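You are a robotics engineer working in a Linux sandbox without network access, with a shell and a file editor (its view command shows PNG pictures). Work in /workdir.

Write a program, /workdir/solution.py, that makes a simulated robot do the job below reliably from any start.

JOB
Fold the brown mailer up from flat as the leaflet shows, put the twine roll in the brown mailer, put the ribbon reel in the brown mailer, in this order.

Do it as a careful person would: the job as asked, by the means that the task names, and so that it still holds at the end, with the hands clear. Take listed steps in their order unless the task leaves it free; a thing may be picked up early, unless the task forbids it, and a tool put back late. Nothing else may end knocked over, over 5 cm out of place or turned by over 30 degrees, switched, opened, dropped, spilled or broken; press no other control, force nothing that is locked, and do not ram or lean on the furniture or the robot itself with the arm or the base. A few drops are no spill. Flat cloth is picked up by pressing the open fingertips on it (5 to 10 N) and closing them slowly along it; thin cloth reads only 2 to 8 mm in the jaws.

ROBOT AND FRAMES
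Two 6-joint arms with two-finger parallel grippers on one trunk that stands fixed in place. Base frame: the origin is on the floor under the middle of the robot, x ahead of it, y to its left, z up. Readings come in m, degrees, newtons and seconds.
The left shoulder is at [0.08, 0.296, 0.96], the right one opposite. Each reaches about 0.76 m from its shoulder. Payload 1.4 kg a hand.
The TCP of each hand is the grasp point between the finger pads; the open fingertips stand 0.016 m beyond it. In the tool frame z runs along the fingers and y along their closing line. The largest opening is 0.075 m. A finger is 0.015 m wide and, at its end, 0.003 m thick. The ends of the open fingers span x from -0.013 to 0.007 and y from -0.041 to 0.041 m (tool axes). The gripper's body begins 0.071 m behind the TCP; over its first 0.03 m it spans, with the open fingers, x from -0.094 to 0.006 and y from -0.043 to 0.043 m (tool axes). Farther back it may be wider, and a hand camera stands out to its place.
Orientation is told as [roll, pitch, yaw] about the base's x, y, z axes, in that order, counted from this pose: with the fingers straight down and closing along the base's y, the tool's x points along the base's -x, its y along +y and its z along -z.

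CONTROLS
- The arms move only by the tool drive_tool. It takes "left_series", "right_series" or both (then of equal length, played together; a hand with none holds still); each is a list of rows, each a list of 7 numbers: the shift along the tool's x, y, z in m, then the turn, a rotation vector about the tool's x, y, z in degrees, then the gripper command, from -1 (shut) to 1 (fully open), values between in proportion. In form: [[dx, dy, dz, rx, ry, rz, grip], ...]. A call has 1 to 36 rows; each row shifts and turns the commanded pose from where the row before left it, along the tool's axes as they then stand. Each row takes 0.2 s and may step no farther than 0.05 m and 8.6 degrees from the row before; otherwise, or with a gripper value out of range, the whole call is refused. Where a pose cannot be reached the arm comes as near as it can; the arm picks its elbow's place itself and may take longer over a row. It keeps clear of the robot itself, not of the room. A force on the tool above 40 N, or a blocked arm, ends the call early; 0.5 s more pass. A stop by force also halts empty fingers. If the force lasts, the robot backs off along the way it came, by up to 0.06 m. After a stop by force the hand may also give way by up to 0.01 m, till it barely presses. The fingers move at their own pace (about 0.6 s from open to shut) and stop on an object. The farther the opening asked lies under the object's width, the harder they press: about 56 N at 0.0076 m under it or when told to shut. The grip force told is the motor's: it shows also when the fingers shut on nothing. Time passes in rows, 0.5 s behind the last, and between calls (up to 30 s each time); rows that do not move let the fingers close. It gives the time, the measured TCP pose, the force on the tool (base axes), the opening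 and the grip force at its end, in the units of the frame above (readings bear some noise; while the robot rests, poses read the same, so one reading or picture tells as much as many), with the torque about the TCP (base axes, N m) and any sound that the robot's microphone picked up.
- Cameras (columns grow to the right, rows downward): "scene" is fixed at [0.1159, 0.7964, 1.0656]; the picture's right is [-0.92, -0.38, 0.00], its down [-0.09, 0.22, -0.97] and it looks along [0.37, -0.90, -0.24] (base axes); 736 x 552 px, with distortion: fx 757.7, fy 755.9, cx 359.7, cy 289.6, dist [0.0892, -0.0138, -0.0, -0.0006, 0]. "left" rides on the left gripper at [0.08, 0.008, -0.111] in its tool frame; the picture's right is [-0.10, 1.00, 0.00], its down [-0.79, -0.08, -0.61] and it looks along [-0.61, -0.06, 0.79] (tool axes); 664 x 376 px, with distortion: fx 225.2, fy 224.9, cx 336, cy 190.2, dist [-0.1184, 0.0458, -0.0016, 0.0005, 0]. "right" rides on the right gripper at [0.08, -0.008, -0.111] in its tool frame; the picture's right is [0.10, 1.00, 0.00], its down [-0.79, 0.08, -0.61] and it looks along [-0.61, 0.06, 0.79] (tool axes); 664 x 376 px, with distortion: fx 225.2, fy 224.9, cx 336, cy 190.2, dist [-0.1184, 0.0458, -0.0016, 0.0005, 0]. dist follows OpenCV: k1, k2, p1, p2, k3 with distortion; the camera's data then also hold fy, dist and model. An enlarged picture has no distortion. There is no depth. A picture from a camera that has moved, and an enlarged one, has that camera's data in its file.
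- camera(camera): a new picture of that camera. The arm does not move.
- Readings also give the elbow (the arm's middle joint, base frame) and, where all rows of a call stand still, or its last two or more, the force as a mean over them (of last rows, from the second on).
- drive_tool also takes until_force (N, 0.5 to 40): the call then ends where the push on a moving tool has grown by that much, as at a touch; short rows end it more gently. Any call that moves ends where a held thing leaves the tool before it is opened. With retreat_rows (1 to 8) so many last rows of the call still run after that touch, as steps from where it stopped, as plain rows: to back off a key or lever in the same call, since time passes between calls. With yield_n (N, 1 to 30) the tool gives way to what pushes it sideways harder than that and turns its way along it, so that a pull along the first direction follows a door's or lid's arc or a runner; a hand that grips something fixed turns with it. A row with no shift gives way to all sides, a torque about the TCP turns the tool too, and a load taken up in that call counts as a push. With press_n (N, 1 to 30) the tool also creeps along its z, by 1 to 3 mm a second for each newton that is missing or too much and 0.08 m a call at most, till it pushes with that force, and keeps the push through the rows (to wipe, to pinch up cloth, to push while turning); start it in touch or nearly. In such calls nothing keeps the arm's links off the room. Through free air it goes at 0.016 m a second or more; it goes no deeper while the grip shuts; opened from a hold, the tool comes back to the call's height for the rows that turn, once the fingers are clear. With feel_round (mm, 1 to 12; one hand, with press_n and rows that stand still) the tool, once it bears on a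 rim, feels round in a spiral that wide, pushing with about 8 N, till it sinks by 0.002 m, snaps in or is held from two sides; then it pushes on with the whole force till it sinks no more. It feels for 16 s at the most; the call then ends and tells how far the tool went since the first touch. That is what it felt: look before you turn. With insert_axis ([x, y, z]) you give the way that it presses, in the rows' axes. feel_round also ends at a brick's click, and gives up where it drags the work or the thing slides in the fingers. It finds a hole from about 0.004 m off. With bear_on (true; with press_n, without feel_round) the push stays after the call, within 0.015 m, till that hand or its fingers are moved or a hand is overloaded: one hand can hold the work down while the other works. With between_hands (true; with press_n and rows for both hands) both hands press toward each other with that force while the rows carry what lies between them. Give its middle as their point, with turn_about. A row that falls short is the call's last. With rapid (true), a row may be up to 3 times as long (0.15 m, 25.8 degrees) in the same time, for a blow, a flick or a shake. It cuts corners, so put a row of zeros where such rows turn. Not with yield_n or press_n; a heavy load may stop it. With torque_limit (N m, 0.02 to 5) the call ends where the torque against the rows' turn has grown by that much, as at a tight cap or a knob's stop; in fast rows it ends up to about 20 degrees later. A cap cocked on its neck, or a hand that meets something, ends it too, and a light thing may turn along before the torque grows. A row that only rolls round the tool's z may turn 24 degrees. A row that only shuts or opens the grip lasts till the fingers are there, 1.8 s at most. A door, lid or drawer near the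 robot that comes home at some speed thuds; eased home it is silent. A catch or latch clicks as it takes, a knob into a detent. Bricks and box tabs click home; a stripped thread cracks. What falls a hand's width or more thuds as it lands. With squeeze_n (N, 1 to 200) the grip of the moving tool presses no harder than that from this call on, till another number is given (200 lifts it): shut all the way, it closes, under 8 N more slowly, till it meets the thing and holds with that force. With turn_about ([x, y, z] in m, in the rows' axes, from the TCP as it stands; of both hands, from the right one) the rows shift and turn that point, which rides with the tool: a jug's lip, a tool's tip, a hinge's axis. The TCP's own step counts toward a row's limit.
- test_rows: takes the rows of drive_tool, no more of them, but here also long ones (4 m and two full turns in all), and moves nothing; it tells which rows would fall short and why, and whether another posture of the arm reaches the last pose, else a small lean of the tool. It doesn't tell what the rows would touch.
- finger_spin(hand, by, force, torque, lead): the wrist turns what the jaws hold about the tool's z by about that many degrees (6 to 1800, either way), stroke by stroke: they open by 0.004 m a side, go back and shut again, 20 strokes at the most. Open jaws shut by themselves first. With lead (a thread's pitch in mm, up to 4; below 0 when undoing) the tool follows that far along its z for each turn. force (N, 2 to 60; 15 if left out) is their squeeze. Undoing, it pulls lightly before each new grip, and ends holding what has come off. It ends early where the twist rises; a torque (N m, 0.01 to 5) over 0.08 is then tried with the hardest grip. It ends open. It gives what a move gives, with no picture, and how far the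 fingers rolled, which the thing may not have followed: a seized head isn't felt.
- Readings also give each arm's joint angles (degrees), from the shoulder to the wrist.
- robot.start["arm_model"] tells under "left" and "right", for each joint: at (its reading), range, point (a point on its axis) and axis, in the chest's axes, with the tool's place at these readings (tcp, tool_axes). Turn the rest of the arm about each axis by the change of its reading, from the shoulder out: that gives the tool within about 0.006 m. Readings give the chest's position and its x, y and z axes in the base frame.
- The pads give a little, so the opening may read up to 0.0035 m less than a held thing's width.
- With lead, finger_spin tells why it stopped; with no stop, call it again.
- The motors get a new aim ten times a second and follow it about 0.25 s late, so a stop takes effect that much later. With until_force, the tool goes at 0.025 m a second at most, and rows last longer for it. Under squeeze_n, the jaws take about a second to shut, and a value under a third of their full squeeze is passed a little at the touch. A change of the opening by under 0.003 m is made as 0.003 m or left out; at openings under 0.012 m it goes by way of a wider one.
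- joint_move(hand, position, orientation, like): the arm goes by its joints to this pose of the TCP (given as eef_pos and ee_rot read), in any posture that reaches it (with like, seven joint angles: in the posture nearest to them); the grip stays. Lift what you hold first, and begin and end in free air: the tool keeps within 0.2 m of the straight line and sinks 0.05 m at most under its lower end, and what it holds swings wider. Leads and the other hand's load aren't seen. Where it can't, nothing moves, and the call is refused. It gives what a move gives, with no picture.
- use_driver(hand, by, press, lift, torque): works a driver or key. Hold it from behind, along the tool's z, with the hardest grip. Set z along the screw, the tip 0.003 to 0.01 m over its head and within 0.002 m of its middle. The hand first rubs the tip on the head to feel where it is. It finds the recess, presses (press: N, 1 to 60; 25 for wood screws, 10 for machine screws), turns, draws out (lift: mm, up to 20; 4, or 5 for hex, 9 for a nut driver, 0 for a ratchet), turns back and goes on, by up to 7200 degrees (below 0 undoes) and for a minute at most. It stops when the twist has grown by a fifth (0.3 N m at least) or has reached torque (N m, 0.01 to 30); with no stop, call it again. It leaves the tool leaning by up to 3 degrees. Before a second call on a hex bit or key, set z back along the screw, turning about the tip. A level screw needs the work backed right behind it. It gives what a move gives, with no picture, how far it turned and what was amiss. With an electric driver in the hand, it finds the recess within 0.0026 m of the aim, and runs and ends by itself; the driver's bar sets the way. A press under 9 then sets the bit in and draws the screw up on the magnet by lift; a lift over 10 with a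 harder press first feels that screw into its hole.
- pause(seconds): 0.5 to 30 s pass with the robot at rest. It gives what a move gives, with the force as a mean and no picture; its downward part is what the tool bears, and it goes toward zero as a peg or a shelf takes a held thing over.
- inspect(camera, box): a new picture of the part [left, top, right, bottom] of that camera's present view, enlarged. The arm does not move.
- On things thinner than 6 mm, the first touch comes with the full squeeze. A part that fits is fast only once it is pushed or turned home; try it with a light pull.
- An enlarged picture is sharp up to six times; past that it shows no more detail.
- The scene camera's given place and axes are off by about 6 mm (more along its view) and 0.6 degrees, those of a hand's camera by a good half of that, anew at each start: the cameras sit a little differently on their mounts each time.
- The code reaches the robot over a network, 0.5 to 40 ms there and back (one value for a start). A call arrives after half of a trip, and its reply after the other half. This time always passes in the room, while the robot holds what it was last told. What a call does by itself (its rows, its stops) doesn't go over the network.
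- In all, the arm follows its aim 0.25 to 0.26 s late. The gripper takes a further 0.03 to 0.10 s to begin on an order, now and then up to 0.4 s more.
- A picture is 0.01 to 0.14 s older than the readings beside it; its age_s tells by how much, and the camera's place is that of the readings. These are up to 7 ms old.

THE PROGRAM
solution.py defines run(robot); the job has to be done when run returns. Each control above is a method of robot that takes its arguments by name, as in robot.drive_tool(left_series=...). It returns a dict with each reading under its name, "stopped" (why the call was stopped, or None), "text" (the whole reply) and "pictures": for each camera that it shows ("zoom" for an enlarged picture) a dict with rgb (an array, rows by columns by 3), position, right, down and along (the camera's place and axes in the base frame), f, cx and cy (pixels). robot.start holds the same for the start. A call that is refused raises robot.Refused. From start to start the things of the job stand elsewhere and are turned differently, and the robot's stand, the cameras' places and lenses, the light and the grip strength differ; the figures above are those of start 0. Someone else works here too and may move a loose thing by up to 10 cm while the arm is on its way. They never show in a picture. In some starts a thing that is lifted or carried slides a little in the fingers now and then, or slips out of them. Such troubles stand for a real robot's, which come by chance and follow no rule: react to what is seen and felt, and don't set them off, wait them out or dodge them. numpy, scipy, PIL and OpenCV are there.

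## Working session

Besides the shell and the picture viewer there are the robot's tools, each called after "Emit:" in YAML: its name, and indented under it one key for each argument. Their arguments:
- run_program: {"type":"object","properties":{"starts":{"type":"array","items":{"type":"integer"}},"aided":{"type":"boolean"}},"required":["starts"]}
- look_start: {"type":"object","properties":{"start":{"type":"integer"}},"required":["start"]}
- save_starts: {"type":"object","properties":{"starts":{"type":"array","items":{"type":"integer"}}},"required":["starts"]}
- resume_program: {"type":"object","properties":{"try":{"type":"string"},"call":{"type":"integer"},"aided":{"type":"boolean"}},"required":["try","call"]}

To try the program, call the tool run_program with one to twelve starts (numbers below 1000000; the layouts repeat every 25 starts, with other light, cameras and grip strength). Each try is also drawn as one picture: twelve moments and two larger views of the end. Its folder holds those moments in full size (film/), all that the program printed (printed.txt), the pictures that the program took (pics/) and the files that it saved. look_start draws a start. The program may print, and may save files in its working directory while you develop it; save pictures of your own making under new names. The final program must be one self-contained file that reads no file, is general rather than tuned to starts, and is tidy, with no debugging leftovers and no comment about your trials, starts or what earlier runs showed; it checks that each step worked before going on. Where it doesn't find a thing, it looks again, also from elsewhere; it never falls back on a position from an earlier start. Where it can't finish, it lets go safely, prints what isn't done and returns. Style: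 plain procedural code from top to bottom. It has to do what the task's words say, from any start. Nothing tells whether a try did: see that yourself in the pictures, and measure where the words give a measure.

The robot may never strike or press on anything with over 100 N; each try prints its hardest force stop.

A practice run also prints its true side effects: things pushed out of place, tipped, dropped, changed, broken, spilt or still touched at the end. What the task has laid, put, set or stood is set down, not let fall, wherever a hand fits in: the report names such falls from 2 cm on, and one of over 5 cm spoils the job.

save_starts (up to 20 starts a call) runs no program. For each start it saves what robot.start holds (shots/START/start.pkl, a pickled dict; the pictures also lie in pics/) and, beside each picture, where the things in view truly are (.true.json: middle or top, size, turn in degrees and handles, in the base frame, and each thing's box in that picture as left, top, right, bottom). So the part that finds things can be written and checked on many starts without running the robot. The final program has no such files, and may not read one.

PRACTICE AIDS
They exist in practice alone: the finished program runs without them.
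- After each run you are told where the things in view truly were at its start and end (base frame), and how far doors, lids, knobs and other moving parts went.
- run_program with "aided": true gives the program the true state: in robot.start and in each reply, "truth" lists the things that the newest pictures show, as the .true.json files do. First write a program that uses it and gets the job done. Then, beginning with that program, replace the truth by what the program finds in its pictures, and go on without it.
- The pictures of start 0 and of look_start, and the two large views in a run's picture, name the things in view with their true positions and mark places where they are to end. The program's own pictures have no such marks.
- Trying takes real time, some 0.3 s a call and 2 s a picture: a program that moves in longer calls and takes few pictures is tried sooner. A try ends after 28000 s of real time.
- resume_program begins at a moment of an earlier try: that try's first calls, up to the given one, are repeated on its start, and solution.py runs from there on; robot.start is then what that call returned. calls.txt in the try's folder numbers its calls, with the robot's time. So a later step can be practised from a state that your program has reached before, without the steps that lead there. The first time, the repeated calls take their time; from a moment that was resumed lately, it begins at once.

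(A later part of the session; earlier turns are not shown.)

```bash
cd /workdir && cat src/b_vis.py src/c_cal.py
```

```text
# ---------------------------------------------------------------- the blank

THICK = 0.003


def make_blank():
    """Panels in mm: u along the box, v toward the lid. Each has its parent, hinge and outline."""
    ear = [(85, 54.4), (127.6, 54.6), (131.3, 58.5), (131.3, 86.5), (106.6, 100.5), (85, 102.2)]
    wing = [(77, 107), (83.9, 108.2), (91.4, 111.7), (99.5, 118.5), (107.6, 128.1), (120.1, 148.7),
            (120, 180.8), (77, 196.6)]
    outer = [(88.2, -51.5), (94, -52.7), (141.3, -52.7), (141.3, 52.7), (94, 52.7), (88.2, 51.5)]
    top = [(141.3, -48.8), (148.2, -48.4), (148.2, 48.4), (141.3, 48.8)]
    inner = [(148.2, -48.4), (197.8, -45.6), (197.8, -10), (200.6, -8), (200.6, 8), (197.8, 10),
             (197.8, 45.6), (148.2, 48.4)]

    def both(half):
        return half + [(-u, v) for u, v in half[::-1] if u]

    parts = {
        'base': (None, (0, 0), (1, 0), both([(88.2, -51.5), (88.2, 51.5)])),
        'front': ('base', (0, -51.5), (-1, 0),
                  both([(0, -93.2), (5.5, -94.6), (9.6, -98.6), (10.9, -104), (85, -104), (85, -51.5)])),
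        'back': ('base', (0, 51.5), (1, 0), both([(84.8, 51.5), (84.8, 104.5)])),
        'lid': ('back', (0, 104.5), (1, 0), both([(77, 104.5), (77, 204.5)])),
        'tuck': ('lid', (0, 204.5), (1, 0),
                 both([(72, 204.5), (72, 228), (70.6, 236.1), (65.8, 243.4), (58.6, 248), (50.6, 249.7)]))}
    for h, s in SIDE.items():
        for name, parent, hinge, shape in (
                ('front ear', 'front', 85, [(u, -v) for u, v in ear]), ('back ear', 'back', 85, ear),
                ('wing', 'lid', 77, wing), ('outer', 'base', 88.2, outer),
                ('top', h + ' outer', 141.3, top), ('inner', h + ' top', 148.2, inner)):
            parts[h + ' ' + name] = parent, (s * hinge, 0), (0, -s), [(s * u, v) for u, v in shape]
    blank = {}
    for name, (parent, point, axis, shape) in parts.items():
        shape = np.array(shape, float)
        if cv2.contourArea(shape.astype(np.float32), True) < 0:
            shape = shape[::-1]
        loops = [shape]
        if name == 'base':
            loops += [A([-1, 1], [1, 1], [1, -1], [-1, -1]) * [2.35, 10.85] + [u, 0] for u in (-81.2, 81.2)]
        loops = [np.c_[loop / 1000, np.full(len(loop), THICK / 2)] for loop in loops]
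        points, tangents = [], []
        for loop in loops:
            for a, b in zip(loop, np.roll(loop, -1, 0)):
                n = max(1, round(np.linalg.norm(b - a) / 0.004))
                points += [a + (b - a) * (i + 0.5) / n for i in range(n)]
                tangents += [unit(b - a)] * n
        blank[name] = dict(parent=parent, point=A(*point, THICK * 500) / 1000, axis=A(*axis, 0), loops=loops,
                           points=np.array(points), tangents=np.array(tangents),
                           chain=blank[parent]['chain'] + [name] if parent else [])
    return blank


BLANK = make_blank()


def panels(X, folds):
    """The pose of every panel, from the base's pose and the folds in degrees."""
    T = {'base': X}
    for name, p in BLANK.items():
        if p['parent']:
            R, t = T[p['parent']]
            Q = rot(*(p['axis'] * folds.get(name, 0.)))
            T[name] = R @ Q, t + R @ (p['point'] - Q @ p['point'])
    return T


# ---------------------------------------------------------------- pictures

def camera_pose(pic):
    return np.stack([pic['right'], pic['down'], pic['along']], 1), np.array(pic['position'])


def corrected(pic, offset, mount):
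    """Where the camera of a picture stood, given the arm's joint offsets and the mount's error."""
    R, t = pic['told']
    if pic['camera'] in HANDS:
        q, (p, Q), _ = pic['arms'][pic['camera']]
        p1, Q1 = shifted(pic['camera'], q, (p, Q), offset)
        R, t = Q1 @ Q.T @ R, p1 + Q1 @ Q.T @ (t - p)
    return R @ rot(*mount[3:]), t + R @ mount[:3] / 1000


def place_camera(pic):
    R, pic['position'] = corrected(pic, S['offset'].get(pic['camera']), S['mount'][pic['camera']])
    pic['right'], pic['down'], pic['along'] = R.T
    return pic


def project(pic, P):
    P = np.atleast_2d(P) - pic['position']
    z = P @ pic['along']
    x, y = P @ pic['right'] / z, P @ pic['down'] / z
    k1, k2, p1, p2 = pic.get('dist', np.zeros(5))[:4]
    r2 = x * x + y * y
    g = 1 + k1 * r2 + k2 * r2 * r2
    x, y = x * g + 2 * p1 * x * y + p2 * (r2 + 2 * x * x), y * g + p1 * (r2 + 2 * y * y) + 2 * p2 * x * y
    return np.stack([pic['f'] * x + pic['cx'], pic.get('fy', pic['f']) * y + pic['cy']], 1)


def in_view(pic, P, margin=0):
    d = np.atleast_2d(P) - pic['position']
    z, q, size = d @ pic['along'], project(pic, P), A(*pic['rgb'].shape[1::-1])
    return ((z > 0.02) & (np.linalg.norm(d, axis=1) < 2.4 * z)
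            & np.all((q > margin) & (q < size - 1 - margin), 1))


def sample(image, q):
    q = np.asarray(q, np.float32)
    grid = q.reshape(q.shape[0], -1, 2)
    return cv2.remap(image, grid[..., 0], grid[..., 1], cv2.INTER_LINEAR,
                     borderMode=cv2.BORDER_REPLICATE).reshape(q.shape[:-1])


def pixels(pic, P):
    """Fixed-point pixels for drawing; what lies beside or behind the camera goes far out of the picture."""
    d = P - pic['position']
    z = d @ pic['along']
    ahead = np.linalg.norm(d - z[:, None] * pic['along'], axis=1) / 2.3 + 1e-3
    return np.round(project(pic, P + np.maximum(ahead - z, 0)[:, None] * pic['along']) * 8).astype(np.int32)


def hand_parts(opening):
    """The hand as convex lumps, in the tool's axes."""
    def block(xs, ys, zs):
        return [(x, y, z) for x in xs for y in ys for z in zs]

    parts = [block((-96, 8), (-48, 48), (-60, -84)), block((-78, -10), (-34, 34), (-84, -200)),
             block((-20, 90), (-6, 6), (-112, -128))]
    for s in (-1, 1):
        levels = [block(xs, (s * opening / 2, s * (opening / 2 + thick)), (z,)) for xs, thick, z in (
            ((-10, 1), 3, 16), ((-33, 4), 14, -15), ((-50, 5), 20, -26), ((-92, 7), 30, -41), ((-92, 7), 30, -60))]
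        parts += [a + b for a, b in zip(levels, levels[1:])]
    return [np.array(part, float) / 1000 for part in parts]


def robot_mask(pic):
    """Where the robot may hide the table."""
    mask = np.zeros(pic['rgb'].shape[:2], np.uint8)
    cube = A(*[(x, y, z) for x in (-1, 1) for y in (-1, 1) for z in (-1, 1)])
    for h, (q, pose, opening) in pic['arms'].items():
        p, R = shifted(h, q, pose, S['offset'][h])
        parts = [part @ R.T + p for part in hand_parts(opening)]
        if h == pic['camera']:
            parts = parts[:2] + parts[3:]
        else:
            points = forward(h, q + S['offset'][h])[2]
            parts += [np.r_[a + 0.032 * cube, b + 0.032 * cube] for a, b in zip(points[1:], points[2:])]
            parts.append((A(0.09, 0, -0.12) + 0.018 * cube) @ R.T + p)
        for part in parts:
            if ((part - pic['position']) @ pic['along']).max() > 0.01:
                cv2.fillConvexPoly(mask, cv2.convexHull(pixels(pic, part)), 1, shift=3)
    spare = int(min(pic['f'] * (0.03 if pic['camera'] in HANDS else 0.006), 30))
    return cv2.dilate(mask, np.ones((2 * spare + 1,) * 2)).astype(np.float32)


def read_colours(pic):
    image = cv2.GaussianBlur(pic['rgb'].astype(np.float32), (0, 0), 0.8)
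    L, cast = np.log(image + 3), np.float32(S['cast'].get(pic['camera'], (0, 0)))
    pic['red'], pic['yellow'] = L[..., 0] - L[..., 1] - cast[0], L[..., 1] - L[..., 2] - cast[1]
    pic['light'] = image.mean(2)
    pic['warm'] = pic['red'] + pic['yellow']
    pic['card'] = np.clip((pic['warm'] + 0.02) / 0.38, 0, 1) * np.clip((0.45 - pic['red']) / 0.18, 0, 1)


def develop(pic, camera):
    pic = {k: np.array(v) if isinstance(v, list) else v for k, v in pic.items()}
    pic.update(camera=camera, told=camera_pose(pic), arms={h: (joints(h), reading(h), width(h)) for h in HANDS})
    place_camera(pic)
    read_colours(pic)
    pic['robot'] = robot_mask(pic)
    return pic


def wait(seconds):
    S['last'] = S['robot'].pause(seconds=seconds)


def look(camera):
    """A picture, taken once the camera's arm has come to rest."""
    for _ in range(4 if camera in HANDS else 0):
        before = reading(camera)[0]
        wait(0.5)
        if np.linalg.norm(reading(camera)[0] - before) < 0.0005:
            break
    reply = S['robot'].camera(camera=camera)
    S['truth'] = reply.get('truth')  # DEV
    return develop(reply['pictures'][camera], camera)


# ---------------------------------------------------------------- fitting the mailer to pictures

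def silhouette(pic, T):
    mask = np.zeros(pic['rgb'].shape[:2], np.uint8)
    for name, (R, t) in T.items():
        loops = [(a[:, None] + (np.roll(a, -1, 0) - a)[:, None] * np.arange(4)[:, None] / 4).reshape(-1, 3)
                 for a in BLANK[name]['loops']]
        for face in (-THICK / 2, THICK / 2):
            cv2.fillPoly(mask, [pixels(pic, (a + A(0, 0, face)) @ R.T + t) for a in loops], 1, shift=3)
    return mask.astype(np.float32)


def find_edges(pic, T, reach):
    """Points of the model's outline, with the card's edge found near each, its normal and its panel."""
    P = np.vstack([BLANK[n]['points'] @ R.T + t for n, (R, t) in T.items()])
    along = np.vstack([BLANK[n]['tangents'] @ R.T for n, (R, t) in T.items()])
    face = np.vstack([np.tile(R[:, 2], (len(BLANK[n]['points']), 1)) for n, (R, t) in T.items()])
    names = np.concatenate([[n] * len(BLANK[n]['points']) for n in T])
    outward = unit(np.cross(along, P - pic['position']))
    outward *= np.sign(np.sum(outward * np.cross(along, face), 1))[:, None]
    P = P + face * np.sign(np.sum(outward * face, 1))[:, None] * THICK / 2
    ok = in_view(pic, P, 4)
    q = np.where(ok[:, None], project(pic, P), 0)
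    t = unit(project(pic, P + 1e-4 * along) - q)
    n = project(pic, P + 1e-4 * outward) - q
    n = unit(n - t * np.sum(n * t, 1)[:, None])
    mask = silhouette(pic, T)
    ok &= (sample(mask, q + 2.5 * n) < 0.3) & (sample(mask, q + 4 * n) < 0.3) & (sample(mask, q - 2 * n) > 0.5)
    P, q, n, t, names = P[ok], q[ok], n[ok], t[ok], names[ok]
    if not len(P):
        return P, q, n, names, names
    due = names[sample(pic['robot'], q) < 0.5]
    k = 8
    s = np.arange(-reach - k / 2, reach + k / 2 + 0.1, 0.5)
    line = q[:, None] + s[:, None] * n[:, None]
    profile = sum(sample(pic['card'], line + j * t[:, None]) for j in (-1.5, 0, 1.5)) / 3
    total, i = np.cumsum(np.c_[np.zeros(len(P)), profile], 1), np.arange(k, len(s) - k)
    drop = ((total[:, i] - total[:, i - k]) - (total[:, i + k + 1] - total[:, i + 1])) / k
    drop[:, :] *= sample(pic['robot'], line[:, i]) < 0.5
    best = i[np.argmax(drop * (1 - 0.3 * (s[i] / reach) ** 2), 1)]
    window = profile[np.arange(len(P))[:, None], best[:, None] + np.arange(-k, k + 1)]
    high, low = window[:, :3].mean(1), window[:, -3:].mean(1)
    part = np.clip((window - low[:, None]) / np.maximum(high - low, 0.05)[:, None], 0, 1)
    edge = q + (s[best] + 0.5 * (part.sum(1) - k - 0.5))[:, None] * n
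    ok = (drop[np.arange(len(P)), best - k] > 0.35) & (high > 0.55)
    ok &= np.all((edge > 4) & (edge < A(*mask.shape[::-1]) - 5), 1)
    return P[ok], edge[ok], n[ok], names[ok], due


def fit(pics, X, folds, loose, spread, reaches=(24, 24, 16, 10, 6, 4, 3, 3)):
    """Fit the pose and the loose folds ({name: degrees of doubt}) to the card's outline.
    spread is the doubt about the pose: three shifts in mm and three turns in degrees."""
    folds, names = dict(folds), list(loose)
    prior = np.r_[A(*spread[:3]) / 1000, np.radians([*spread[3:], *loose.values()])] ** -2.
    moved = np.zeros(len(prior))
    for reach in reaches:
        T, rows, gaps, found, due = panels(X, folds), [], [], [], []
        for pic in pics:
            scale = max(1, pic['f'] / 400)
            P, edge, n, panel, wanted = find_edges(pic, T, int(np.ceil(reach * scale ** (1 if reach > 4 else 0.5))))
            q = project(pic, P)
            G = np.stack([np.sum((project(pic, P + 1e-5 * d) - q) * n, 1) / 1e-5 for d in np.eye(3)], 1)
            J = np.c_[G, np.cross(P - X[1], G), np.zeros((len(P), len(names)))]
            for j, name in enumerate(names):
                R, t = T[name]
                arm = np.cross(R @ BLANK[name]['axis'], P - R @ BLANK[name]['point'] - t)
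                J[:, 6 + j] = np.sum(arm * G, 1) * np.isin(panel, [c for c in BLANK if name in BLANK[c]['chain']])
            rows.append(J / scale)
            gaps.append(np.sum((edge - q) * n, 1) / scale)
            found.append(panel)
            due.append(wanted)
        J, gap, noise, d = np.vstack(rows), np.concatenate(gaps), max(0.6, reach / 6), np.zeros(len(prior))
        for k in range(8):
            w = (1 + ((gap - J @ d) / (noise * (3 if k < 2 else 1))) ** 2) ** (-1. if k < 5 else -2.) / (3 * noise) ** 2
            H = J.T @ (J * w[:, None]) + np.diag(prior)
            d = np.linalg.solve(H, J.T @ (w * gap) - moved * prior)
        moved += d
        X = rot(*np.degrees(d[3:6])) @ X[0], X[1] + d[:3]
        for j, name in enumerate(names):
            folds[name] = folds.get(name, 0.) + np.degrees(d[6 + j])
    found, due, cov = np.concatenate(found)[np.abs(gap - J @ d) < 1.5], np.concatenate(due), np.linalg.inv(H)
    return dict(X=X, folds=folds, cov=cov, hits=len(found), share=len(found) / max(len(due), 1),
                doubt={name: np.degrees(cov[6 + j, 6 + j] ** 0.5) for j, name in enumerate(names)},
                found={name: int(np.sum(found == name)) for name in BLANK},
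                due={name: int(np.sum(due == name)) for name in BLANK})


CELL = 0.004
GRID = np.stack(np.meshgrid(np.arange(0.1, 0.9, CELL), np.arange(-0.6, 0.7, CELL), indexing='ij'), 2)


def from_above(pic, layer, height):
    """A layer of the picture as it lies on a level plane, and which cells are in plain view."""
    P = np.c_[GRID.reshape(-1, 2), np.full(GRID[..., 0].size, TABLE + height)]
    q = project(pic, P).reshape(GRID.shape)
    return sample(layer, q), in_view(pic, P, 2).reshape(GRID.shape[:2]) & (sample(pic['robot'], q) < 0.5)


def search_flat(pic, yaws):
    """Likely poses of the flat blank anywhere on the table, the best first."""
    card, seen = from_above(pic, 2 * pic['card'] - 1, THICK)
    card, found = np.pad(np.where(seen, card, 0).astype(np.float32), 70), []
    for yaw in yaws:
        shape = np.zeros((141, 141), np.uint8)
        for p in BLANK.values():
            corners = (p['loops'][0] @ rot(z=yaw).T)[:, 1::-1] / CELL + 70
            cv2.fillPoly(shape, [np.round(corners * 8).astype(np.int32)], 1, shift=3)
        pattern = 2 * shape.astype(np.float32) - cv2.dilate(shape, np.ones((11, 11)))
        score = cv2.matchTemplate(card, pattern, cv2.TM_CCORR)
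        cell = np.unravel_index(np.argmax(score), score.shape)
        found.append((score[cell], yaw, cell))
    found.sort(reverse=True)
    return [flat_pose(*GRID[cell], yaw) for i, (_, yaw, cell) in enumerate(found)
            if all(abs(wrap(yaw - better[1])) > 6 for better in found[:i])][:4]


def learn_cast(pic, T):
    """The camera's colour cast, from the known colour of the card."""
    card = (cv2.erode(silhouette(pic, T), np.ones((9, 9))) > 0) & (pic['robot'] < 0.5)
    if pic['camera'] not in S['cast'] and card.sum() > 2000:
        S['cast'][pic['camera']] = np.median(pic['red'][card]) - 0.16, np.median(pic['yellow'][card]) - 0.27


# ---------------------------------------------------------------- calibration on the flat blank

VIEWS = ((0, 0, 0), (0, -22, 12), (0, 20, 25), (0, 48, 0), (30, 40, 10), (50, 15, 0), (90, -10, 0), (90, -25, 20),
         (80, 0, 25), (45, -10, 20), (0, -5, 28), (-35, 15, 10))
FREE = (20, 20, 20, 5, 5, 5)


def view_pose(h, target, R, distance=0.26):
    """A pose with these axes from which the hand's camera sees the target, fingers well above the table."""
    sight = R @ A(-0.35, 0, 0.94)
    p = target - distance * sight - R @ A(0.08, 0, -0.111)
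    lowest = min((part @ R.T + p)[:, 2].min() for part in hand_parts(0))
    return p + sight / sight[2] * max(0, TABLE + 0.085 - lowest), R


def sight_flat(pic, near=None):
    """The flat blank's pose as this picture alone tells it."""
    yaws = range(0, 360, 4) if near is None else yaw_of(near) + np.arange(-12, 13, 4)
    for X in search_flat(pic, yaws) + ([] if near is None else [near]):
        F = fit([pic], X, {}, {}, FREE)
        if F['hits'] > 90 and F['share'] > 0.75:
            learn_cast(pic, panels(F['X'], {}))
            return F
    return None


def find_flat():
    """The flat blank's pose to within a few centimetres."""
    for h in (None, 'right', 'left'):
        if h:
            approach(h, (*view_pose(h, A(0.48, 0, TABLE), DOWN, 0.33), 0))
        F = sight_flat(look(h or 'scene'))
        if h:
            retire(h)
        if F:
            return flat_pose(*F['X'][1][:2], yaw_of(F['X']))
    return None


def solve_errors(views, X):
    """Joint offsets, camera mounts and the blank's pose that best explain all views of it."""
    weights = [np.linalg.inv(np.linalg.cholesky(F['cov'] + play(pic, F))) for pic, F in views]

    def unpack(x):
        return (dict(left=x[0:6], right=x[6:12]), dict(left=x[12:18], right=x[18:24], scene=x[24:30]),
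                flat_pose(X[1][0] + x[30] / 1000, X[1][1] + x[31] / 1000, yaw_of(X) + x[32]))

    def misfit(x):
        offset, mount, (R, t) = unpack(x)
        out = []
        for (pic, F), weight in zip(views, weights):
            Rc, tc = corrected(pic, offset.get(pic['camera']), mount[pic['camera']])
            Rp, tp = camera_pose(pic)
            Q = Rp @ Rc.T
            out.append(weight @ np.r_[tp + Q @ (t - tc) - F['X'][1], np.radians(rotvec(Q @ R @ F['X'][0].T))])
        prior = np.r_[[0.7, 0.7, 1.5, 2.5, 2.5, 2.5] * 2, [3.5, 3.5, 5, 0.4, 0.4, 0.4] * 2, 6, 6, 10, 0.7, 0.7, 0.7,
                      50, 50, 10]
        return np.r_[np.concatenate(out), x / prior]

    solution = least_squares(misfit, np.zeros(33), loss='soft_l1', f_scale=2.5)
    S['offset'], S['mount'], S['X'] = unpack(solution.x)
    return np.sqrt(np.mean(solution.fun[:-33].reshape(-1, 6) ** 2, 1))


def play(pic, F):
    """How much a camera's place wavers from view to view, as a doubt about what it sees."""
    d = F['X'][1] - pic['position']
    lever = np.eye(6)
    lever[:3, 3:] = np.cross(np.eye(3), d).T
    return lever @ np.diag(np.r_[[0.0008] * 3, np.radians([0.12] * 3)] ** 2) @ lever.T


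def calibrate():
    """Learn the errors of arms and cameras from many views of the flat blank. False if it moved meanwhile."""
    X = find_flat()
    if X is None:
        return False
    first = look('scene')
    views = [(first, sight_flat(first, X))]
    target = np.clip(X[1] + X[0] @ A(0, 0.05, 0), [0.42, -0.08, 0], [0.5, 0.08, 1])
    for h in HANDS:
        s = SIDE[h]
        for az, tilt, lean in VIEWS:
            poses = [view_pose(h, target - k * A(0.02, 0.02 * s, 0), stance(s * az, s * tilt, lean)) for k in range(5)]
            poses = [pose for pose in poses if inverse(h, *pose)[1] > 8]
            if poses and go(h, *swing(h, *poses[0], 0), step=0.045):
                pic = look(h)
                views.append((pic, sight_flat(pic, X)))
        retire(h)
    last = look('scene')
    views.append((last, sight_flat(last, X)))
    if views[0][1] and views[-1][1]:
        before, after = (project(last, BLANK['base']['points'] @ F['X'][0].T + F['X'][1]) for _, F in (views[0], views[-1]))
        if np.linalg.norm(after - before, axis=1).mean() > 2.5:
            return False
    views = [view for view in views if view[1]]
    if len(views) < 10:
        return False
    misfit = solve_errors(views, X)
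    print('misfit', np.round(np.sort(misfit)[-4:], 1), len(views))  # DEV
    return all(sum(pic['camera'] == h and m < 3 for (pic, F), m in zip(views, misfit)) >= 5 for h in HANDS)
```

```bash
cd /workdir && cat src/c_find.py src/x_dbg.py
```

```text
# ---------------------------------------------------------------- the table and the two things

THINGS = {'twine roll': (0.025, 0.038, 0.005), 'ribbon reel': (0.027, 0.020, 0)}
OVERVIEWS = ((0.34, 0.28, -10), (0.36, 0.28, 28), (0.42, 0.12, 5), (0.42, 0.4, 15))


def ramp(v, low, high):
    return np.clip((v - low) / (high - low), 0, 1)


def prepare(pic):
    """Mark what the robot and the mailer cover in a picture."""
    mailer = silhouette(pic, panels(S['X'], S['folds']))
    pic['covered'] = np.maximum(pic['robot'], cv2.dilate(mailer, np.ones((7, 7))))
    return pic


def likeness(pic, name, places, gap):
    """From 0 to 1, how much the picture looks as if the thing stood at each of the places."""
    radius, height, rounding = THINGS[name]
    rim = A(*[(cos(a), sin(a), 0) for a in range(0, 360, 20)])
    foot = np.c_[places, np.full(len(places), TABLE)][:, None]
    behind = np.sum((pic['position'] - foot) * rim, 2) < radius
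    level = foot + A(0, 0, 1) * np.where(behind, height - rounding, rounding)[..., None]
    points = np.stack([level + (radius - gap) * rim, level + (radius + gap) * rim,
                       foot + A(0, 0, height) + 0.45 * radius * rim], 1)
    q = project(pic, points.reshape(-1, 3)).reshape(*points.shape[:3], 2)
    seen = in_view(pic, points.reshape(-1, 3), 2).reshape(q.shape[:3]) & (sample(pic['covered'], q) < 0.5)
    red, yellow, light = (sample(pic[k], q).transpose(1, 0, 2) for k in ('red', 'yellow', 'light'))
    light = np.log(light + 3)
    contrast = np.sqrt((red[0] - red[1]) ** 2 + (yellow[0] - yellow[1]) ** 2 + 0.04 * (light[0] - light[1]) ** 2)
    outline = ramp(contrast, 0.03, 0.1) * ramp(red[1], 0.04, 0) * ramp(yellow[1], 0.25, 0.18)
    if name == 'twine roll':
        top = ramp(red[2] + yellow[2], 0.15, 0.27) * ramp(red[2], 0.35, 0.28) * ramp(red[2], 0.03, 0.08)
    else:
        top = ramp(light[2] - np.median(light[1], 1)[:, None], -0.05, 0.15) * ramp(red[2], -0.025, 0)
        top *= ramp(yellow[2], 0.2, 0.15) * ramp(yellow[2], 0, 0.035)
    return np.prod([np.mean(valid * score, 1) / np.maximum(np.mean(valid, 1), 0.75)
                    for valid, score in ((seen[:, 0] & seen[:, 1], outline), (seen[:, 2], top))], 0)


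def spot(pic, name, near=None):
    """How well the thing is seen, and where on the table."""
    places = GRID[::2, ::2].reshape(-1, 2)
    places = places[(np.abs(places[:, 0] - 0.48) < 0.3) & (np.abs(places[:, 1]) < 0.56)]
    if near is not None:
        places = places[np.linalg.norm(places - near, axis=1) < 0.15]
    coarse = likeness(pic, name, places, 0.008)
    steps = np.arange(-0.012, 0.0121, 0.001)
    around = places[np.argmax(coarse)] + np.stack(np.meshgrid(steps, steps), 2).reshape(-1, 2)
    fine = likeness(pic, name, around, 0.004)
    return (coarse.max() + fine.max()) / 2, np.average(around, 0, np.maximum(fine - 0.85 * fine.max(), 0) + 1e-9)


def overview(h, x, y, lean):
    approach(h, (A(x, -SIDE[h] * y, 1), stance(0, 0, lean), 0))
    return prepare(look(h))


def find_thing(name, pics=()):
    """Note where a thing stands, looking from more and more places until it is plainly seen."""
    found = [spot(pic, name) for pic in pics]
    for view in OVERVIEWS[2 if pics else 0:]:
        for h in HANDS if name == 'twine roll' else HANDS[::-1]:
            if not any(score > 0.8 for score, _ in found):
                found.append(spot(overview(h, *view), name))
                retire(h)
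    score, place = max(found, key=lambda sighting: sighting[0])
    print('found', name, np.round([f[0] for f in found], 2), place * 1000, titem(name))  # DEV
    S['at'][name] = place
    return score > 0.6


def area(shapes):
    """The cells of the grid under these outlines."""
    mask = np.zeros(GRID.shape[:2], np.uint8)
    for shape in shapes:
        cv2.fillPoly(mask, [np.round((shape[:, 1::-1] - GRID[0, 0, ::-1]) / CELL * 8).astype(np.int32)], 1, shift=3)
    return mask > 0


def distance_to(cells):
    return cv2.distanceTransform((~cells).astype(np.uint8), cv2.DIST_L2, 5) * CELL


def table_colours(pics):
    """The colours of the table's plane as most pictures show them, its brightness being 1."""
    views = []
    for pic in pics:
        covered, seen = from_above(pic, pic['covered'], 0)
        layers = np.array([from_above(pic, pic[k], 0)[0] for k in ('red', 'yellow', 'light')])
        seen &= covered < 0.5
        middle = seen & (np.abs(GRID[..., 0] - 0.48) < 0.14) & (np.abs(GRID[..., 1]) < 0.27)
        if middle.any():
            layers[2] /= np.median(layers[2][middle])
            views.append(np.where(seen, layers, np.inf))
    views = np.sort(views, 0)
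    return np.take_along_axis(views, np.maximum(np.isfinite(views).sum(0) - 1, 0)[None] // 2, 0)[0]


def survey(pics):
    """Find the table's edges and the leaflet that stands at its back."""
    red, yellow, light = table_colours(pics)
    x, y, seen = GRID[:, 0, 0], GRID[0, :, 1], np.isfinite(red)
    for place in S['at'].values():
        seen &= np.linalg.norm(GRID - place, axis=2) > 0.06
    foreign = seen & ((np.abs(red + 0.05) > 0.1) | (np.abs(yellow + 0.025) > 0.1))

    def share(cells, band, axis):
        return np.compress(band, cells, axis).sum(axis) / np.maximum(np.compress(band, seen, axis).sum(axis), 6)

    near = x[(x < 0.45) & (share(foreign, np.abs(y) < 0.25, 1) > 0.6)].max(initial=x[seen.any(1)][0])
    left = y[(y > 0.2) & (share(foreign, np.abs(x - near - 0.2) < 0.15, 0) > 0.7)].min(initial=0.6)
    floor = share(seen & (red > 0.3), np.abs(x - near - 0.06) < 0.04, 0) > 0.5
    right = y[(y < -0.15) & floor].max(initial=-1)
    right = right if right > -1 else min(place[1] for place in S['at'].values()) - 0.05
    white = seen & (light > 1.35) & (red + yellow > 0) & (GRID[..., 0] > near + 0.3) & (y > right) & (y < left)
    white = cv2.morphologyEx(white.astype(np.uint8), cv2.MORPH_OPEN, np.ones((2, 6))) > 0
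    S['leaflet'] = np.maximum.accumulate(white, 0)
    S['edges'] = near, x[white.any(1)].min(initial=0.8), right, left


# ---------------------------------------------------------------- keeping track of the mailer

def match(pic, X, folds):
    loose = {name: 10 for name, angle in folds.items() if angle and not name.endswith('ear')}
    return fit([pic], X, folds, loose, (10, 10, 1.5, 0.3, 0.3, 4), (16, 12, 8, 6, 4, 3, 3))


def merit(F):
    return F['hits'] * (1.5 - 0.5 / max(F['share'], 0.01))


def search_near(pic):
    """Poses within about 12 cm of the last known one whose outline covers the most card."""
    card, steps = (2 * pic['card'] - 1) * (1 - pic['robot']), np.arange(-0.12, 0.121, 0.024)
    poses = [flat_pose(S['X'][1][0] + dx, S['X'][1][1] + dy, yaw_of(S['X']) + turn)
             for dx in steps for dy in steps for turn in (-20, 0, 20)]
    return sorted(poses, key=lambda X: -np.sum(card * silhouette(pic, panels(X, S['folds']))))[:4]


def observe(h, *guesses):
    """Update the mailer's pose and folds from a new picture. The guesses are other ways that its flaps may stand.
    Tells how far it lay from where it was thought to be."""
    states = [{**S['folds'], **guess} for guess in ({}, *guesses)]
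    for camera in (h, 'scene', OTHER[h]):
        pic = look(camera)
        best = max((match(pic, S['X'], folds) for folds in states), key=merit)
        if best['share'] < 0.7 and not S['pin']:
            best = max([best] + [match(pic, X, folds) for X in search_near(pic) for folds in states], key=merit)
        told(pic, best)  # DEV
        if best['share'] > 0.55 and best['hits'] > 40:
            moved = np.linalg.norm((best['X'][1] - S['X'][1])[:2])
            S['X'], S['folds'] = flat_pose(*best['X'][1][:2], yaw_of(best['X'])), best['folds']
            return moved
    raise Stuck('the mailer is no longer seen as it should stand')

import pickle, os, time
np.set_printoptions(precision=2,suppress=True,linewidth=170)
def bright(pic,k=1):
    im=pic['rgb'].astype(float); g=np.log(0.45)/np.log(max(im.mean(),10)/255); im=(255*(im/255)**min(g,1)).astype(np.uint8)
    return cv2.resize(im[:,:,::-1],None,fx=k,fy=k)
def draw(pic,X=None,ang={},k=1,edges=True):
    im=bright(pic,k)
    if 'robot' in pic:
        cs,_=cv2.findContours(cv2.resize(pic['robot'],None,fx=k,fy=k).astype(np.uint8),cv2.RETR_LIST,cv2.CHAIN_APPROX_NONE); cv2.drawContours(im,cs,-1,(0,200,0),1)
    if X is None: return im
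    T=panels(X,ang)
    for n,p in BLANK.items():
        R,t=T[n]
        for l in p['loops']:
            l=(l[:,None]+(np.roll(l,-1,0)-l)[:,None]*np.arange(6)[None,:,None]/6).reshape(-1,3)
            P=l@R.T+t; ok=in_view(pic,P,-30); q=np.round(((project(pic,P)+.5)*k-.5)*8).astype(np.int32)
            for i in range(len(q)):
                if ok[i] and ok[i-1]: cv2.line(im,tuple(map(int,q[i])),tuple(map(int,q[i-1])),(255,255,0),1,cv2.LINE_AA,3)
    if edges:
        for e in find_edges(pic,T,3)[1]: cv2.circle(im,(int((e[0]+.5)*k),int((e[1]+.5)*k)),1,(0,0,255),-1)
    return im
def mont(ims,cols=3,w=640,labels=None,path='/workdir/tmp/m1.png'):
    ims=[cv2.resize(i,(w,int(i.shape[0]*w/i.shape[1])),interpolation=cv2.INTER_AREA) for i in ims]; h=max(i.shape[0] for i in ims)
    out=np.zeros((h*((len(ims)+cols-1)//cols),w*cols,3),np.uint8)
    for k,i in enumerate(ims):
        if labels: cv2.putText(i,str(labels[k]),(4,16),0,.55,(0,255,255),2)
        out[k//cols*h:k//cols*h+i.shape[0],k%cols*w:k%cols*w+w]=i
    cv2.imwrite(path,out)
class Fake:
    def __init__(s,start): s.start=start
def shot(s):
    import json,glob
    st=pickle.load(open(f'/workdir/shots/{s}/start.pkl','rb')); setup(Fake(st)); T={}
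    for f in glob.glob(f'/workdir/shots/{s}/pics/*.true.json'):
        for t in json.load(open(f))['things']: T[t['name']]=t
    return st,T
SH={'front':'F','back':'B','lid':'lid','tuck':'tuck'}
TN={'front':'front wall','back':'back wall','lid':'lid','tuck':'tuck flap'}
for _h in HANDS:
    for _a,_b,_c in (('front ear','front ear','fe'),('back ear','back ear','be'),('wing','lid wing','w'),('outer','outer wall','o'),('top','wall top','t'),('inner','inner wall','i')):
        TN[_h+' '+_a]=_h+' '+_b; SH[_h+' '+_a]=_h[0]+_c
def truth():
    T={t['name']:t for t in (S['last'].get('truth') or [])}
    if S.get('truth'): T={t['name']:t for t in S['truth']}; S['last']['truth']=S['truth']; S['truth']=None
    return T
def tfolds():
    T=truth(); return {k:T['brown mailer '+n]['now'] for k,n in TN.items() if 'brown mailer '+n in T}
def tX():
    m=truth().get('brown mailer')
    if not m: return None
    R,t=flat_pose(*m['centre'][:2],m['yaw'])
    if 'gauge' not in S: Q=S['X'][0]@R.T; S['gauge']=(Q,S['X'][1]-Q@t)
    Q,d=S['gauge']; return Q@R,Q@t+d
def rep(tag,h=None,F=None,tip=(-4,0,16)):
    f=tfolds(); P=S.setdefault('shown',{}); s=' '.join(f'{SH[k]}{v:.0f}' for k,v in f.items() if abs(v-P.get(k,0))>1.4); P.update({k:v for k,v in f.items() if abs(v-P.get(k,0))>1.4}); e=ms=''
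    if h: F=F or S['X']; e=f" {h[0]}:{np.round(tip_place(h,F,tip)).astype(int).tolist()} f{np.round(F[0].T@S['last'][h+'_ft_force']).astype(int).tolist()}".replace(', ',',')
    X=tX()
    if X:
        m=truth()['brown mailer']; d=np.round(S['X'][0].T@(X[1]-S['X'][1])*1000+[0,0,(m['centre'][2]-.7415)*1000]).astype(int); dy=wrap(yaw_of(X)-yaw_of(S['X']))
        if np.abs(d).max()>1 or abs(dy)>1.2 or m['tilt']: ms=f"M{d.tolist()} y{dy:.0f} t{m['tilt']}".replace(', ',',')
    if ms==S.get('ms'): ms=''
    else: S['ms']=ms
    snd=[l[:80] for l in S['last']['text'].split('\n') if 'sound' in l or 'heard' in l]
    print(tag,'|',s,'|',ms,e,*snd)
def keep(pic):
    S['n']=S.get('n',0)+1
    pickle.dump((dict({k:v for k,v in pic.items() if k not in ('red','yellow','light','warm','card','robot')}),tX(),tfolds(),{k:S[k] for k in ('arm','offset','mount','cast','X','folds')}),open(f"v{S['n']:03d}.pkl",'wb'))
def cheat(cam):
    pic=look(cam); S['folds'].update(tfolds()); X=tX()
    F=fit([pic],X,S['folds'],{k:2 for k,v in S['folds'].items() if v>3},(4,4,1,.3,.3,2),(6,4,3,3))
    S['X']=flat_pose(*F['X'][1][:2],yaw_of(F['X'])); keep(pic)
    print('  seen',cam,S['X'][1][:2]*1000,round(yaw_of(S['X']),1),'vs truth',(F['X'][1]-X[1])*1000,round(wrap(yaw_of(F['X'])-yaw_of(X)),1),F['hits'],round(F['share'],2))
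class Count:
    def __init__(s,r,n=0): s.r=r; s.n=n; s.start=r.start; s.Refused=r.Refused
    def __getattr__(s,k):
        def f(**kw):
            out=getattr(s.r,k)(**kw); s.n+=1; return out
        return f
def mark(name):
    print('== MARK',name,'call',S['robot'].n,'t',S['last']['time_s'])
    pickle.dump(({k:v for k,v in S.items() if k not in ('robot','truth')},S['robot'].n),open(f'{name}.pkl','wb'))
def restore(robot,run,name):
    import glob
    D,n=pickle.load(open(glob.glob(f'/workdir/runs/{run}*/{name}.pkl')[0],'rb')); S.update(D); S['robot']=Count(robot,n)
```

```bash
cd /workdir && cat src/d_fold.py
```

```text
# ---------------------------------------------------------------- working on the mailer

FLAPS = {'base': (0, 0, 0, 0), 'front': (0, -51.5, 0, 52.5), 'back': (0, 51.5, 180, 53), 'tuck': (0, 204.5, 180, 45.2),
         'right inner': (148.2, 0, 90, 51), 'left inner': (-148.2, 0, -90, 51),
         'right outer': (88.2, 0, 90, 53), 'left outer': (-88.2, 0, -90, 53)}


def frame(flap, X=None):
    """Axes on the table under a flap's crease: x along the crease, y away from the flap."""
    R, t = X or S['X']
    u, v, turn, _ = FLAPS[flap]
    return R @ rot(z=turn), t + R @ A(u, v, 0) / 1000


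def tool_pose(F, place, R, tip):
    R = F[0] @ R
    return F[1] + (F[0] @ A(*place) - R @ A(*tip)) / 1000, R


def aim(h, F, place, R, tip=(-4, 0, 16), opening=None, push=None):
    """The waypoint that brings a point of the hand to a place in the frame F (both in mm)."""
    p, R = tool_pose(F, place, R, tip)
    if inverse(h, p, R)[1] < 0: print('  !! reach', h, np.round(inverse(h, p, R)[0]))  # DEV
    force = None if push is None else F[0] @ A(*push)
    return (*command(h, p, R, force, p + R @ A(*tip) / 1000), opening)


def tip_place(h, F, tip=(-4, 0, 16)):
    p, R = true_pose(h)
    return F[0].T @ ((p - F[1]) * 1000 + R @ A(*tip))


def toe(lean):
    """The lowest point along the fingertip's width."""
    return np.interp(lean, (-6, 6), (-10, 1))


def approach(h, waypoint, height=0.88):
    """Through free air to a waypoint, keeping the TCP above a height until right over it."""
    p, R, opening = waypoint
    p0, R0 = S['cmd'][h]
    over = A(*p[:2], max(height, p[2]))
    if p0[2] < height - 0.002:
        go(h, (A(*p0[:2], height), R0, None), step=0.045)
    go(h, *swing(h, over, R, opening), step=0.04)
    if h in S['unsure']:
        jump(h, over, R)
    return go(h, waypoint, step=0.04)


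def margin(h, F, poses):
    return min(inverse(h, *tool_pose(F, place, R, (-4, 0, 16)))[1] for place, R in poses)


def crack(h, flap, along, lean, flip, press=20, squeeze=15):
    """Start a crease: one finger pins the card behind it while the other squeezes the flap's edge up."""
    F, inside = frame(flap), 75 - FLAPS[flap][3] - 6

    def point(z, tilt, opening, **more):
        return aim(h, F, (along, inside + 1.5, z), stance(0, tilt, lean, flip),
                   (toe(lean), (1 - 2 * flip) * (opening / 2 + 1.5), 16), **more)

    go(h, point(45, 3.5, 75)[:2] + (75,), point(12, 3.5, 75), still=1)
    go(h, point(3, 3.5, 75, push=(0, 0, -3)), step=0.004)
    go(h, point(3, 3.5, 75, push=(0, 0, -press)), step=0.012, still=1)
    rep('press', h, F, (toe(lean), (1 - 2 * flip) * 39, 16))  # DEV
    set_grip(h, 0, squeeze_n=squeeze, still=1)
    w = width(h)
    if w > 45:
        go(h, *[point(3, -t, w - 0.1 * t, push=(0, 0, -press)) for t in np.linspace(-3.5, 29, 8)[1:]], step=0.05)
        rep(f'top {w:.1f} {width(h):.1f}', h, F, (toe(lean), (1 - 2 * flip) * w / 2, 16))  # DEV
        go(h, point(3, -29, w - 3, push=(0, 0, -6))[:2] + (75,), still=1)
    go(h, point(40, -10, 75)[:2] + (75,), point(80, 0, 75))
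    rep('cracked')  # DEV
    return w > 45


def pinch(h, flap, along, lean, flip):
    """Close the fingers on a flap that stands ajar, which brings it upright. Gives the tips' height on it."""
    F, length, angle = frame(flap), FLAPS[flap][3], S['folds'][flap]
    depth = min(26, length * sin(angle) - 1.5)
    z, edge = 1.5 + length * sin(angle) - depth, -length * cos(angle)
    face = edge + depth * cos(angle) / sin(angle)
    R, tip, gap = stance(0, 0, lean, flip), (toe(lean), 0, 16), min(abs(face - edge) + 26, 75)

    def point(y, z, opening, **more):
        return aim(h, F, (along, y, z), R, tip, opening, **more)

    middle, height = (edge + face) / 2, length + 1.5 - depth
    go(h, point(middle, 80, gap), point(middle, z + 10, gap), still=1)
    go(h, point(middle, z, gap, push=(0, 0, -2 * (z < 5))), step=0.005, still=1)
    rep('around', h, F, tip)  # DEV
    for opening in np.arange(gap - 10, 11.9, -5):
        a = max(min(angle, 180 - angle), np.degrees(np.arctan2(depth + 3, opening)))
        y = middle if a <= angle or angle > 90 else opening / 2 - length * cos(a)
        step = point(y, 1.5 + length * sin(a) - depth, opening, push=(0, 0, -2 * (angle < 60)))
        go(h, step, step=0.008, squeeze_n=30)
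        if S.get('loud'): rep(f'   {width(h):.1f}', h, F, tip)  # DEV
    go(h, *[step[:2] + (0,)] * 2, point(0, height, 0, push=(0, 0, -1.5)), step=0.008, still=1)
    rep(f'scooped {width(h):.1f}', h, F, tip)  # DEV
    set_grip(h, 0, squeeze_n=200, still=1)
    rep(f'pinched {width(h):.1f}', h, F, tip)  # DEV
    return height if 1 < width(h) < 5 else None


def between(X, goal, share):
    turn = wrap(yaw_of(goal) - yaw_of(X))
    return flat_pose(*(X[1] + share * (goal[1] - X[1]))[:2], yaw_of(X) + share * turn)


def held_wall(h, grasp, X, angle, height, **more):
    """The waypoint that holds the pinched front wall at an angle."""
    along, lean, flip = grasp
    place = along, -height * cos(angle), 1.5 + (height - 1.5) * sin(angle)
    return aim(h, frame('front', X), place, stance(0, 90 - angle, lean, flip), (toe(lean), 0, 16), **more)


def drag(h, grasp, height, goal):
    way = [held_wall(h, grasp, between(S['X'], goal, share), 90, height, push=(0, 0, -1.5))
           for share in np.linspace(0, 1, 9)[1:]]
    done = go(h, *way, step=0.012, turn=4, still=2)
    S['X'] = goal
    rep(f'dragged {width(h):.1f}', h, frame('front'))  # DEV
    return done


def let_go(h, grasp, height, rest):
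    """Open the fingers while following the front wall back to where it rests."""
    along, lean, flip = grasp
    F, R, tip = frame('front'), stance(0, 0, lean, flip), (toe(lean), 0, 16)
    y, z = -(height + 52) / 2 * cos(rest), max(12, height * sin(rest))
    go(h, aim(h, F, (along, y, z), R, tip, 50), step=0.012, still=1)
    go(h, aim(h, F, (along, y, 85), R, tip))
    rep('let go')  # DEV


def hold(h, F, place, R, press=20):
    """Pin the mailer's floor with the closed fingertips. It stays pinned until unhold."""
    x, y = place
    approach(h, aim(h, F, A(x, y, 3) - R[:, 2] * 75 / -R[2, 2], R, opening=0))
    go(h, aim(h, F, (x, y, 12), R), step=0.02, still=1)
    go(h, aim(h, F, (x, y, 3), R, push=(0, 0, -3)), step=0.004)
    S['pin'] = h, aim(h, F, (x, y, 3), R, push=(0, 0, -press))
    go(*S['pin'], step=0.012, still=1)
    rep('hold', h, F)  # DEV
    S['off'] = aim(h, F, (x, y, 3), R), aim(h, F, (x, y, 10), R), aim(h, F, A(x, y, 3) - R[:, 2] * 75 / -R[2, 2], R)


def unhold():
    h, S['pin'] = S['pin'][0], None
    go(h, *S['off'][:2], step=0.012)
    go(h, S['off'][2])


def wall_arc(h, F, along, R, angles, force=1.):
    """Waypoints of a fingertip that pushes a wall up from outside."""
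    way = []
    for a in angles:
        normal = A(0, sin(a), cos(a))
        place = A(along, -40 * cos(a), 1.5 + 40 * sin(a)) - 3 * normal
        way.append(aim(h, F, place, R, push=normal * force * (0.033 * a + 0.8)))
    return way


def overfold(h, flap, along, R, start):
    """Bend a wall well past upright, hold it there and let it come back slowly."""
    F = frame(flap)
    for a in np.arange(start, 131, 20):  # DEV
        go(h, *wall_arc(h, F, along, R, [a]), step=0.008); rep(f'  arc {a}', h, F)  # DEV
    go(h, *wall_arc(h, F, along, R, [140]), *wall_arc(h, F, along, R, [142], 1.5), step=0.008)
    rep('over', h, F)  # DEV
    wait(30)
    rep('held', h, F)  # DEV
    way = [w for a in range(135, 60, -10) for w in wall_arc(h, F, along, R, [a], max(0, (a - 90) / 60))]
    go(h, *way, step=0.008)
    go(h, aim(h, F, (along, -60, 60), R))
    rep('back', h, F)  # DEV


def natural(h, F, place, tilt, lean=0., az=0.):
    """Of the two ways round, the tool's axes that are easier to reach."""
    return max((stance(az, tilt, lean, flip) for flip in (False, True)), key=lambda R: margin(h, F, [(place, R)]))


def raise_front(h):
    F = frame('front')
    along = 22 * np.sign(-F[0][0, 0])
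    hold(OTHER[h], F, (along, 65), natural(OTHER[h], F, (along, 65, 3), -35))
    R, a = natural(h, F, (along, -30, 20), 48), S['folds']['front']
    approach(h, aim(h, F, (along, -80, 50), R, opening=0))
    go(h, aim(h, F, (along, -62, 8 + a / 4), R), *wall_arc(h, F, along, R, [a - 10], 0), step=0.015)
    overfold(h, 'front', along, R, a)
    unhold()


def raise_back(h):
    F = frame('back')
    hold(OTHER[h], F, (0, 54), natural(OTHER[h], F, (0, 54, 3), -32))
    R = natural(h, F, (0, -150, 20), 55)
    approach(h, aim(h, F, (0, -225, 40), R, opening=0))
    go(h, aim(h, F, (0, -215, 10), R), still=1)
    go(h, aim(h, F, (0, -212, 2.5), R, push=(0, 0, -0.5)), step=0.004)
    for y, z in ((-188, 4), (-172, 22), (-150, 65), (-110, 120), (-60, 100), (-25, 55)):
        go(h, aim(h, F, (0, y, z), R), step=0.01); rep(f'  plough {y},{z}', h, F)
    overfold(h, 'back', 0, R, 70)
    unhold()


def choose_grasp(hands, goal):
    """The hand, its grasp on the front wall and the farthest share of the way to the goal that it can drag."""
    best = -99, None
    for share in (1, 0.75, 0.5, 0.25):
        for h in hands:
            for along in (-55, -28, 28, 55):
                for lean in (0, 15):
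                    for flip in (False, True):
                        R = stance(0, 0, lean, flip)
                        m = min(margin(h, frame('front', between(S['X'], goal, k)), [((along, -25, 85), R)])
                                for k in (0, share / 2, share))
                        best = max(best, (min(m, 20) - lean / 5 - abs(along) / 20, (h, (along, lean, flip), share)),
                                   key=lambda option: option[0])
        if best[0] > 0:
            break
    return best[1]


def upright():
    """Axes under the floor's middle: x toward the lid, y toward the mailer's left."""
    return S['X'][0] @ rot(z=90), S['X'][1]


def pin_floor(h, away=35):
    s = SIDE[h]
    hold(h, upright(), (-5, -s * away), stance(90 * s, -8 * s, 25))


def clamp_ears(h, press=20):
    """Pinch both ears of one end and draw them down to the floor, which keeps both long walls upright."""
    F, R, tip = frame(h + ' outer'), stance(0, 0, 36, h == 'left'), (1, 0, 16)

    def point(y, z, opening, force=0.):
        return aim(h, F, (8 * SIDE[h], y, z), R, tip, opening, (0, 0, -force))

    approach(h, point(-2, 75, 40))
    go(h, point(-2, 22, 40), step=0.015, still=1)
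    go(h, point(4, 22, 10), step=0.003)
    go(h, point(4, 22, 0), squeeze_n=7, still=3)
    rep(f'  on ears w{width(h):.1f}', h, F, tip)  # DEV
    for z, force in ((14, 2), (5, 4), (3, 10)):
        go(h, point(4, z, 0, force), step=0.008)
        rep(f'  ears {z} w{width(h):.1f}', h, F, tip)  # DEV
    S['pin'] = h, point(4, 3, 0, press)
    go(*S['pin'], step=0.012, still=1)
    go(*S['pin'], squeeze_n=200, still=1)
    rep(f'clamp ears w{width(h):.1f}', h, F, tip)  # DEV
    S['off'] = point(4, 5, 0), point(2, 10, 36), point(0, 80, 36)


def fold_ear(h, end, begin=0, goal=132):
    """Push an ear round with a fingertip from the side. end is 1 for the back ear, -1 for the front one."""
    F, s = upright(), SIDE[h]
    R = stance(0, 55 * s, 35) if end > 0 else stance(0, 48 * s, 12)

    def point(a, force=0., r=36, z=24):
        push = force * (0.3 + a / 110) * A(-end * cos(a), s * sin(a), 0)
        return aim(h, F, (end * (54 - r * sin(a)), -s * (85 + r * cos(a)), z), R, push=push)

    start = A(end * (54 - 36 * sin(begin) + 36 * cos(begin)), -s * (85 + 36 * cos(begin) + 30 * sin(begin)), 24)
    approach(h, aim(h, F, start + A(0, -s * 50, 40), R, opening=0))
    go(h, aim(h, F, start, R), step=0.015)
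    rep('  start', h, F)  # DEV
    for a in [a for a in (0, 30, 60, 90, 110) if a > begin - 20] + [goal]:
        go(h, point(a, 1), step=0.008)
        rep(f'  ear {a}', h, F)  # DEV
    wait(10)
    rep('  held', h, F)  # DEV
    go(h, *[point(a) for a in (105, 80, 55)], step=0.008)
    go(h, aim(h, F, (end * 30, -s * 165, 55), R))
    rep('ear done', h, F)  # DEV


def straighten(h, end):
    """Push the back (1) or front (-1) wall past upright from outside, and ease off."""
    F, s = upright(), SIDE[h]
    R = stance(0, 55 * s, 4 if end > 0 else 8)
    approach(h, aim(h, F, (end * 90, -s * 165, 70), R, opening=0), 0.83)
    go(h, aim(h, F, (end * 85, -s * 72, 34), R), step=0.02)
    go(h, aim(h, F, (end * 55, -s * 72, 34), R, push=(-end * 2.5, 0, 0)), step=0.008, still=1)
    rep('  upright', h, F)  # DEV
    go(h, aim(h, F, (end * 75, -s * 72, 34), R), step=0.005)
    go(h, aim(h, F, (end * 90, -s * 165, 70), R))
    rep('straight', h, F)  # DEV


def side_point(h, finger, y, z, tilt, opening, *push):
    """The waypoint that brings the tip of the inner (1) or outer (-1) finger to a place beside a side wall."""
    flip, lean = h == 'left', 28
    tip = toe(lean), finger * (1 - 2 * flip) * opening / 2, 16
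    return aim(h, frame(h + ' outer'), (-8 * SIDE[h], y, z), stance(0, tilt, lean, flip), tip, opening, (0, *push) if push else None)


def side_way(h, finger, points, **options):
    for args in points:
        go(h, side_point(h, finger, *args), step=0.006, turn=4)
        rep(f'  {args[:2]} w{width(h):.0f}', h, frame(h + ' outer'), (1, finger * (1 - 2 * (h == 'left')) * width(h) / 2, 16))  # DEV


def roll_top(h, cover=6):
    """Slide the jaws over the inner wall as far as the wall's narrow top, and bend the crease behind that."""
    F, flip, lean = frame(h + ' outer'), h == 'left', 26
    go(h, side_point(h, -1, -125, 12, 52, 36), still=1)
    go(h, side_point(h, -1, -120, 2.5, 52, 36), step=0.004)
    side_way(h, -1, ((-101, 2.5, 52, 36), (-96, 24, 52, 36, 0, 0.7), (-76, 32, 50, 30, 0.6, 0.6)))

    def point(outer, tilt, opening, extra=0., force=0.):
        crease = A(0, -53.1 * cos(outer), 1.5 + 53.1 * sin(outer))
        place = crease + (6.9 - cover + extra) * A(0, -sin(tilt), cos(tilt)) - 1.5 * A(0, cos(tilt), sin(tilt))
        tip = toe(lean), -(1 - 2 * flip) * max(opening, 3) / 2, 16
        return aim(h, F, place, stance(0, tilt, lean, flip), tip, opening, force * A(0, sin(outer), cos(outer)))

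    def radial():
        p = tip_place(h, F, (toe(lean), -(1 - 2 * flip) * (width(h) / 2 - 1.5), 16))
        return np.hypot(p[1], p[2] - 1.5)

    extra = 0
    for opening in (24, 14, 14):
        go(h, point(32, 50, opening, extra, 1), step=0.006, still=1)
        print('radial', round(radial(), 1), round(extra, 1))  # DEV
        rep(f'  deep w{width(h):.1f}', h, F, (1, -width(h) / 2, 16))  # DEV
        extra += np.clip(0.8 * (60 - cover - radial()), -4, 4)
    go(h, point(32, 50, 0, extra, 1), squeeze_n=30, still=2)
    rep(f'  clamped w{width(h):.1f} r{radial():.1f}', h, F, (1, 0, 16))  # DEV
    for outer, tilt in ((27, 35), (22, 20), (17, 5), (12, -8), (10, -18)):
        go(h, point(outer, tilt, 0, extra, -1), step=0.006, turn=4)
        rep(f'  roll {outer, tilt} w{width(h):.1f}', h, F, (1, 0, 16))  # DEV
    wait(3); rep('  waited')
    go(h, point(12, 5, 0, extra, -0.3), turn=6)
    go(h, aim(h, F, (0, -55, 25), stance(0, 10, lean, flip), (1, 0, 16), 30), step=0.008, still=1)
    go(h, aim(h, F, (0, -68, 80), stance(0, 10, lean, flip), (1, 0, 16), 30), step=0.02)
    rep('rolled', h, F)  # DEV


def close_side(h):
    F, flip = frame(h + ' outer'), h == 'left'
    go(h, side_point(h, -1, -85, 60, 50, 75), side_point(h, -1, -80, 12, 50, 75), still=1)
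    go(h, side_point(h, -1, -75, 3, 50, 75), step=0.004)
    side_way(h, -1, ((-52, 3, 50, 75, 1, 0), (-46, 15, 50, 75, 1.2, 1.5), (-36, 28, 53, 75, 1.8, 1.5), (-22, 37, 58, 75, 2.3, 1)))
    extra = np.zeros(2)
    for z, tilt, opening, forward_push, down in ((39, 58, 75, 2.2, 0), (38, 56, 52, 2, 0), (37, 38, 44, 1.4, 0.5), (36, 19, 35, 0.9, 1.3),
                                                 (34, 0, 27, 0.6, 2), (24, 0, 26, 0.6, 4), (14, 0, 25, 0.6, 5), (14, 0, 18, 0.6, 4)):
        go(h, side_point(h, -1, -2, z, tilt, opening, forward_push + extra[0], extra[1] - down), step=0.006, turn=4)
        tip = 1, -(1 - 2 * flip) * width(h) / 2, 16
        extra += np.clip(0.12 * (A(-2, z) - tip_place(h, F, tip)[1:]), -0.6, 0.6)
        rep(f'  {z, tilt} w{width(h):.0f} x{extra}', h, F, tip)  # DEV
    R = stance(0, 0, 28, flip)

    def down(force, z=14, **options):
        go(h, aim(h, F, (-8 * SIDE[h], 3.5, z), R, (1, 0, 16), 0, (0, 0, -force)), still=2, step=0.012, **options)
        rep(f'  down {force} {options} {width(h):.1f} g{S["last"][h+"_grip_force"]}', h, F)  # DEV

    down(4, squeeze_n=12); mark('squeezed')
    down(10, squeeze_n=20); down(18)
    look('scene'); look(h)
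    down(0)
    go(h, aim(h, F, (-8 * SIDE[h], 3.5, 16), R, (1, 0, 16), 30), still=2); rep(f'  open', h, F)
    go(h, aim(h, F, (-8 * SIDE[h], 3.5, 90), R, (1, 0, 16), 30), step=0.015); rep(f'  up', h, F)
```

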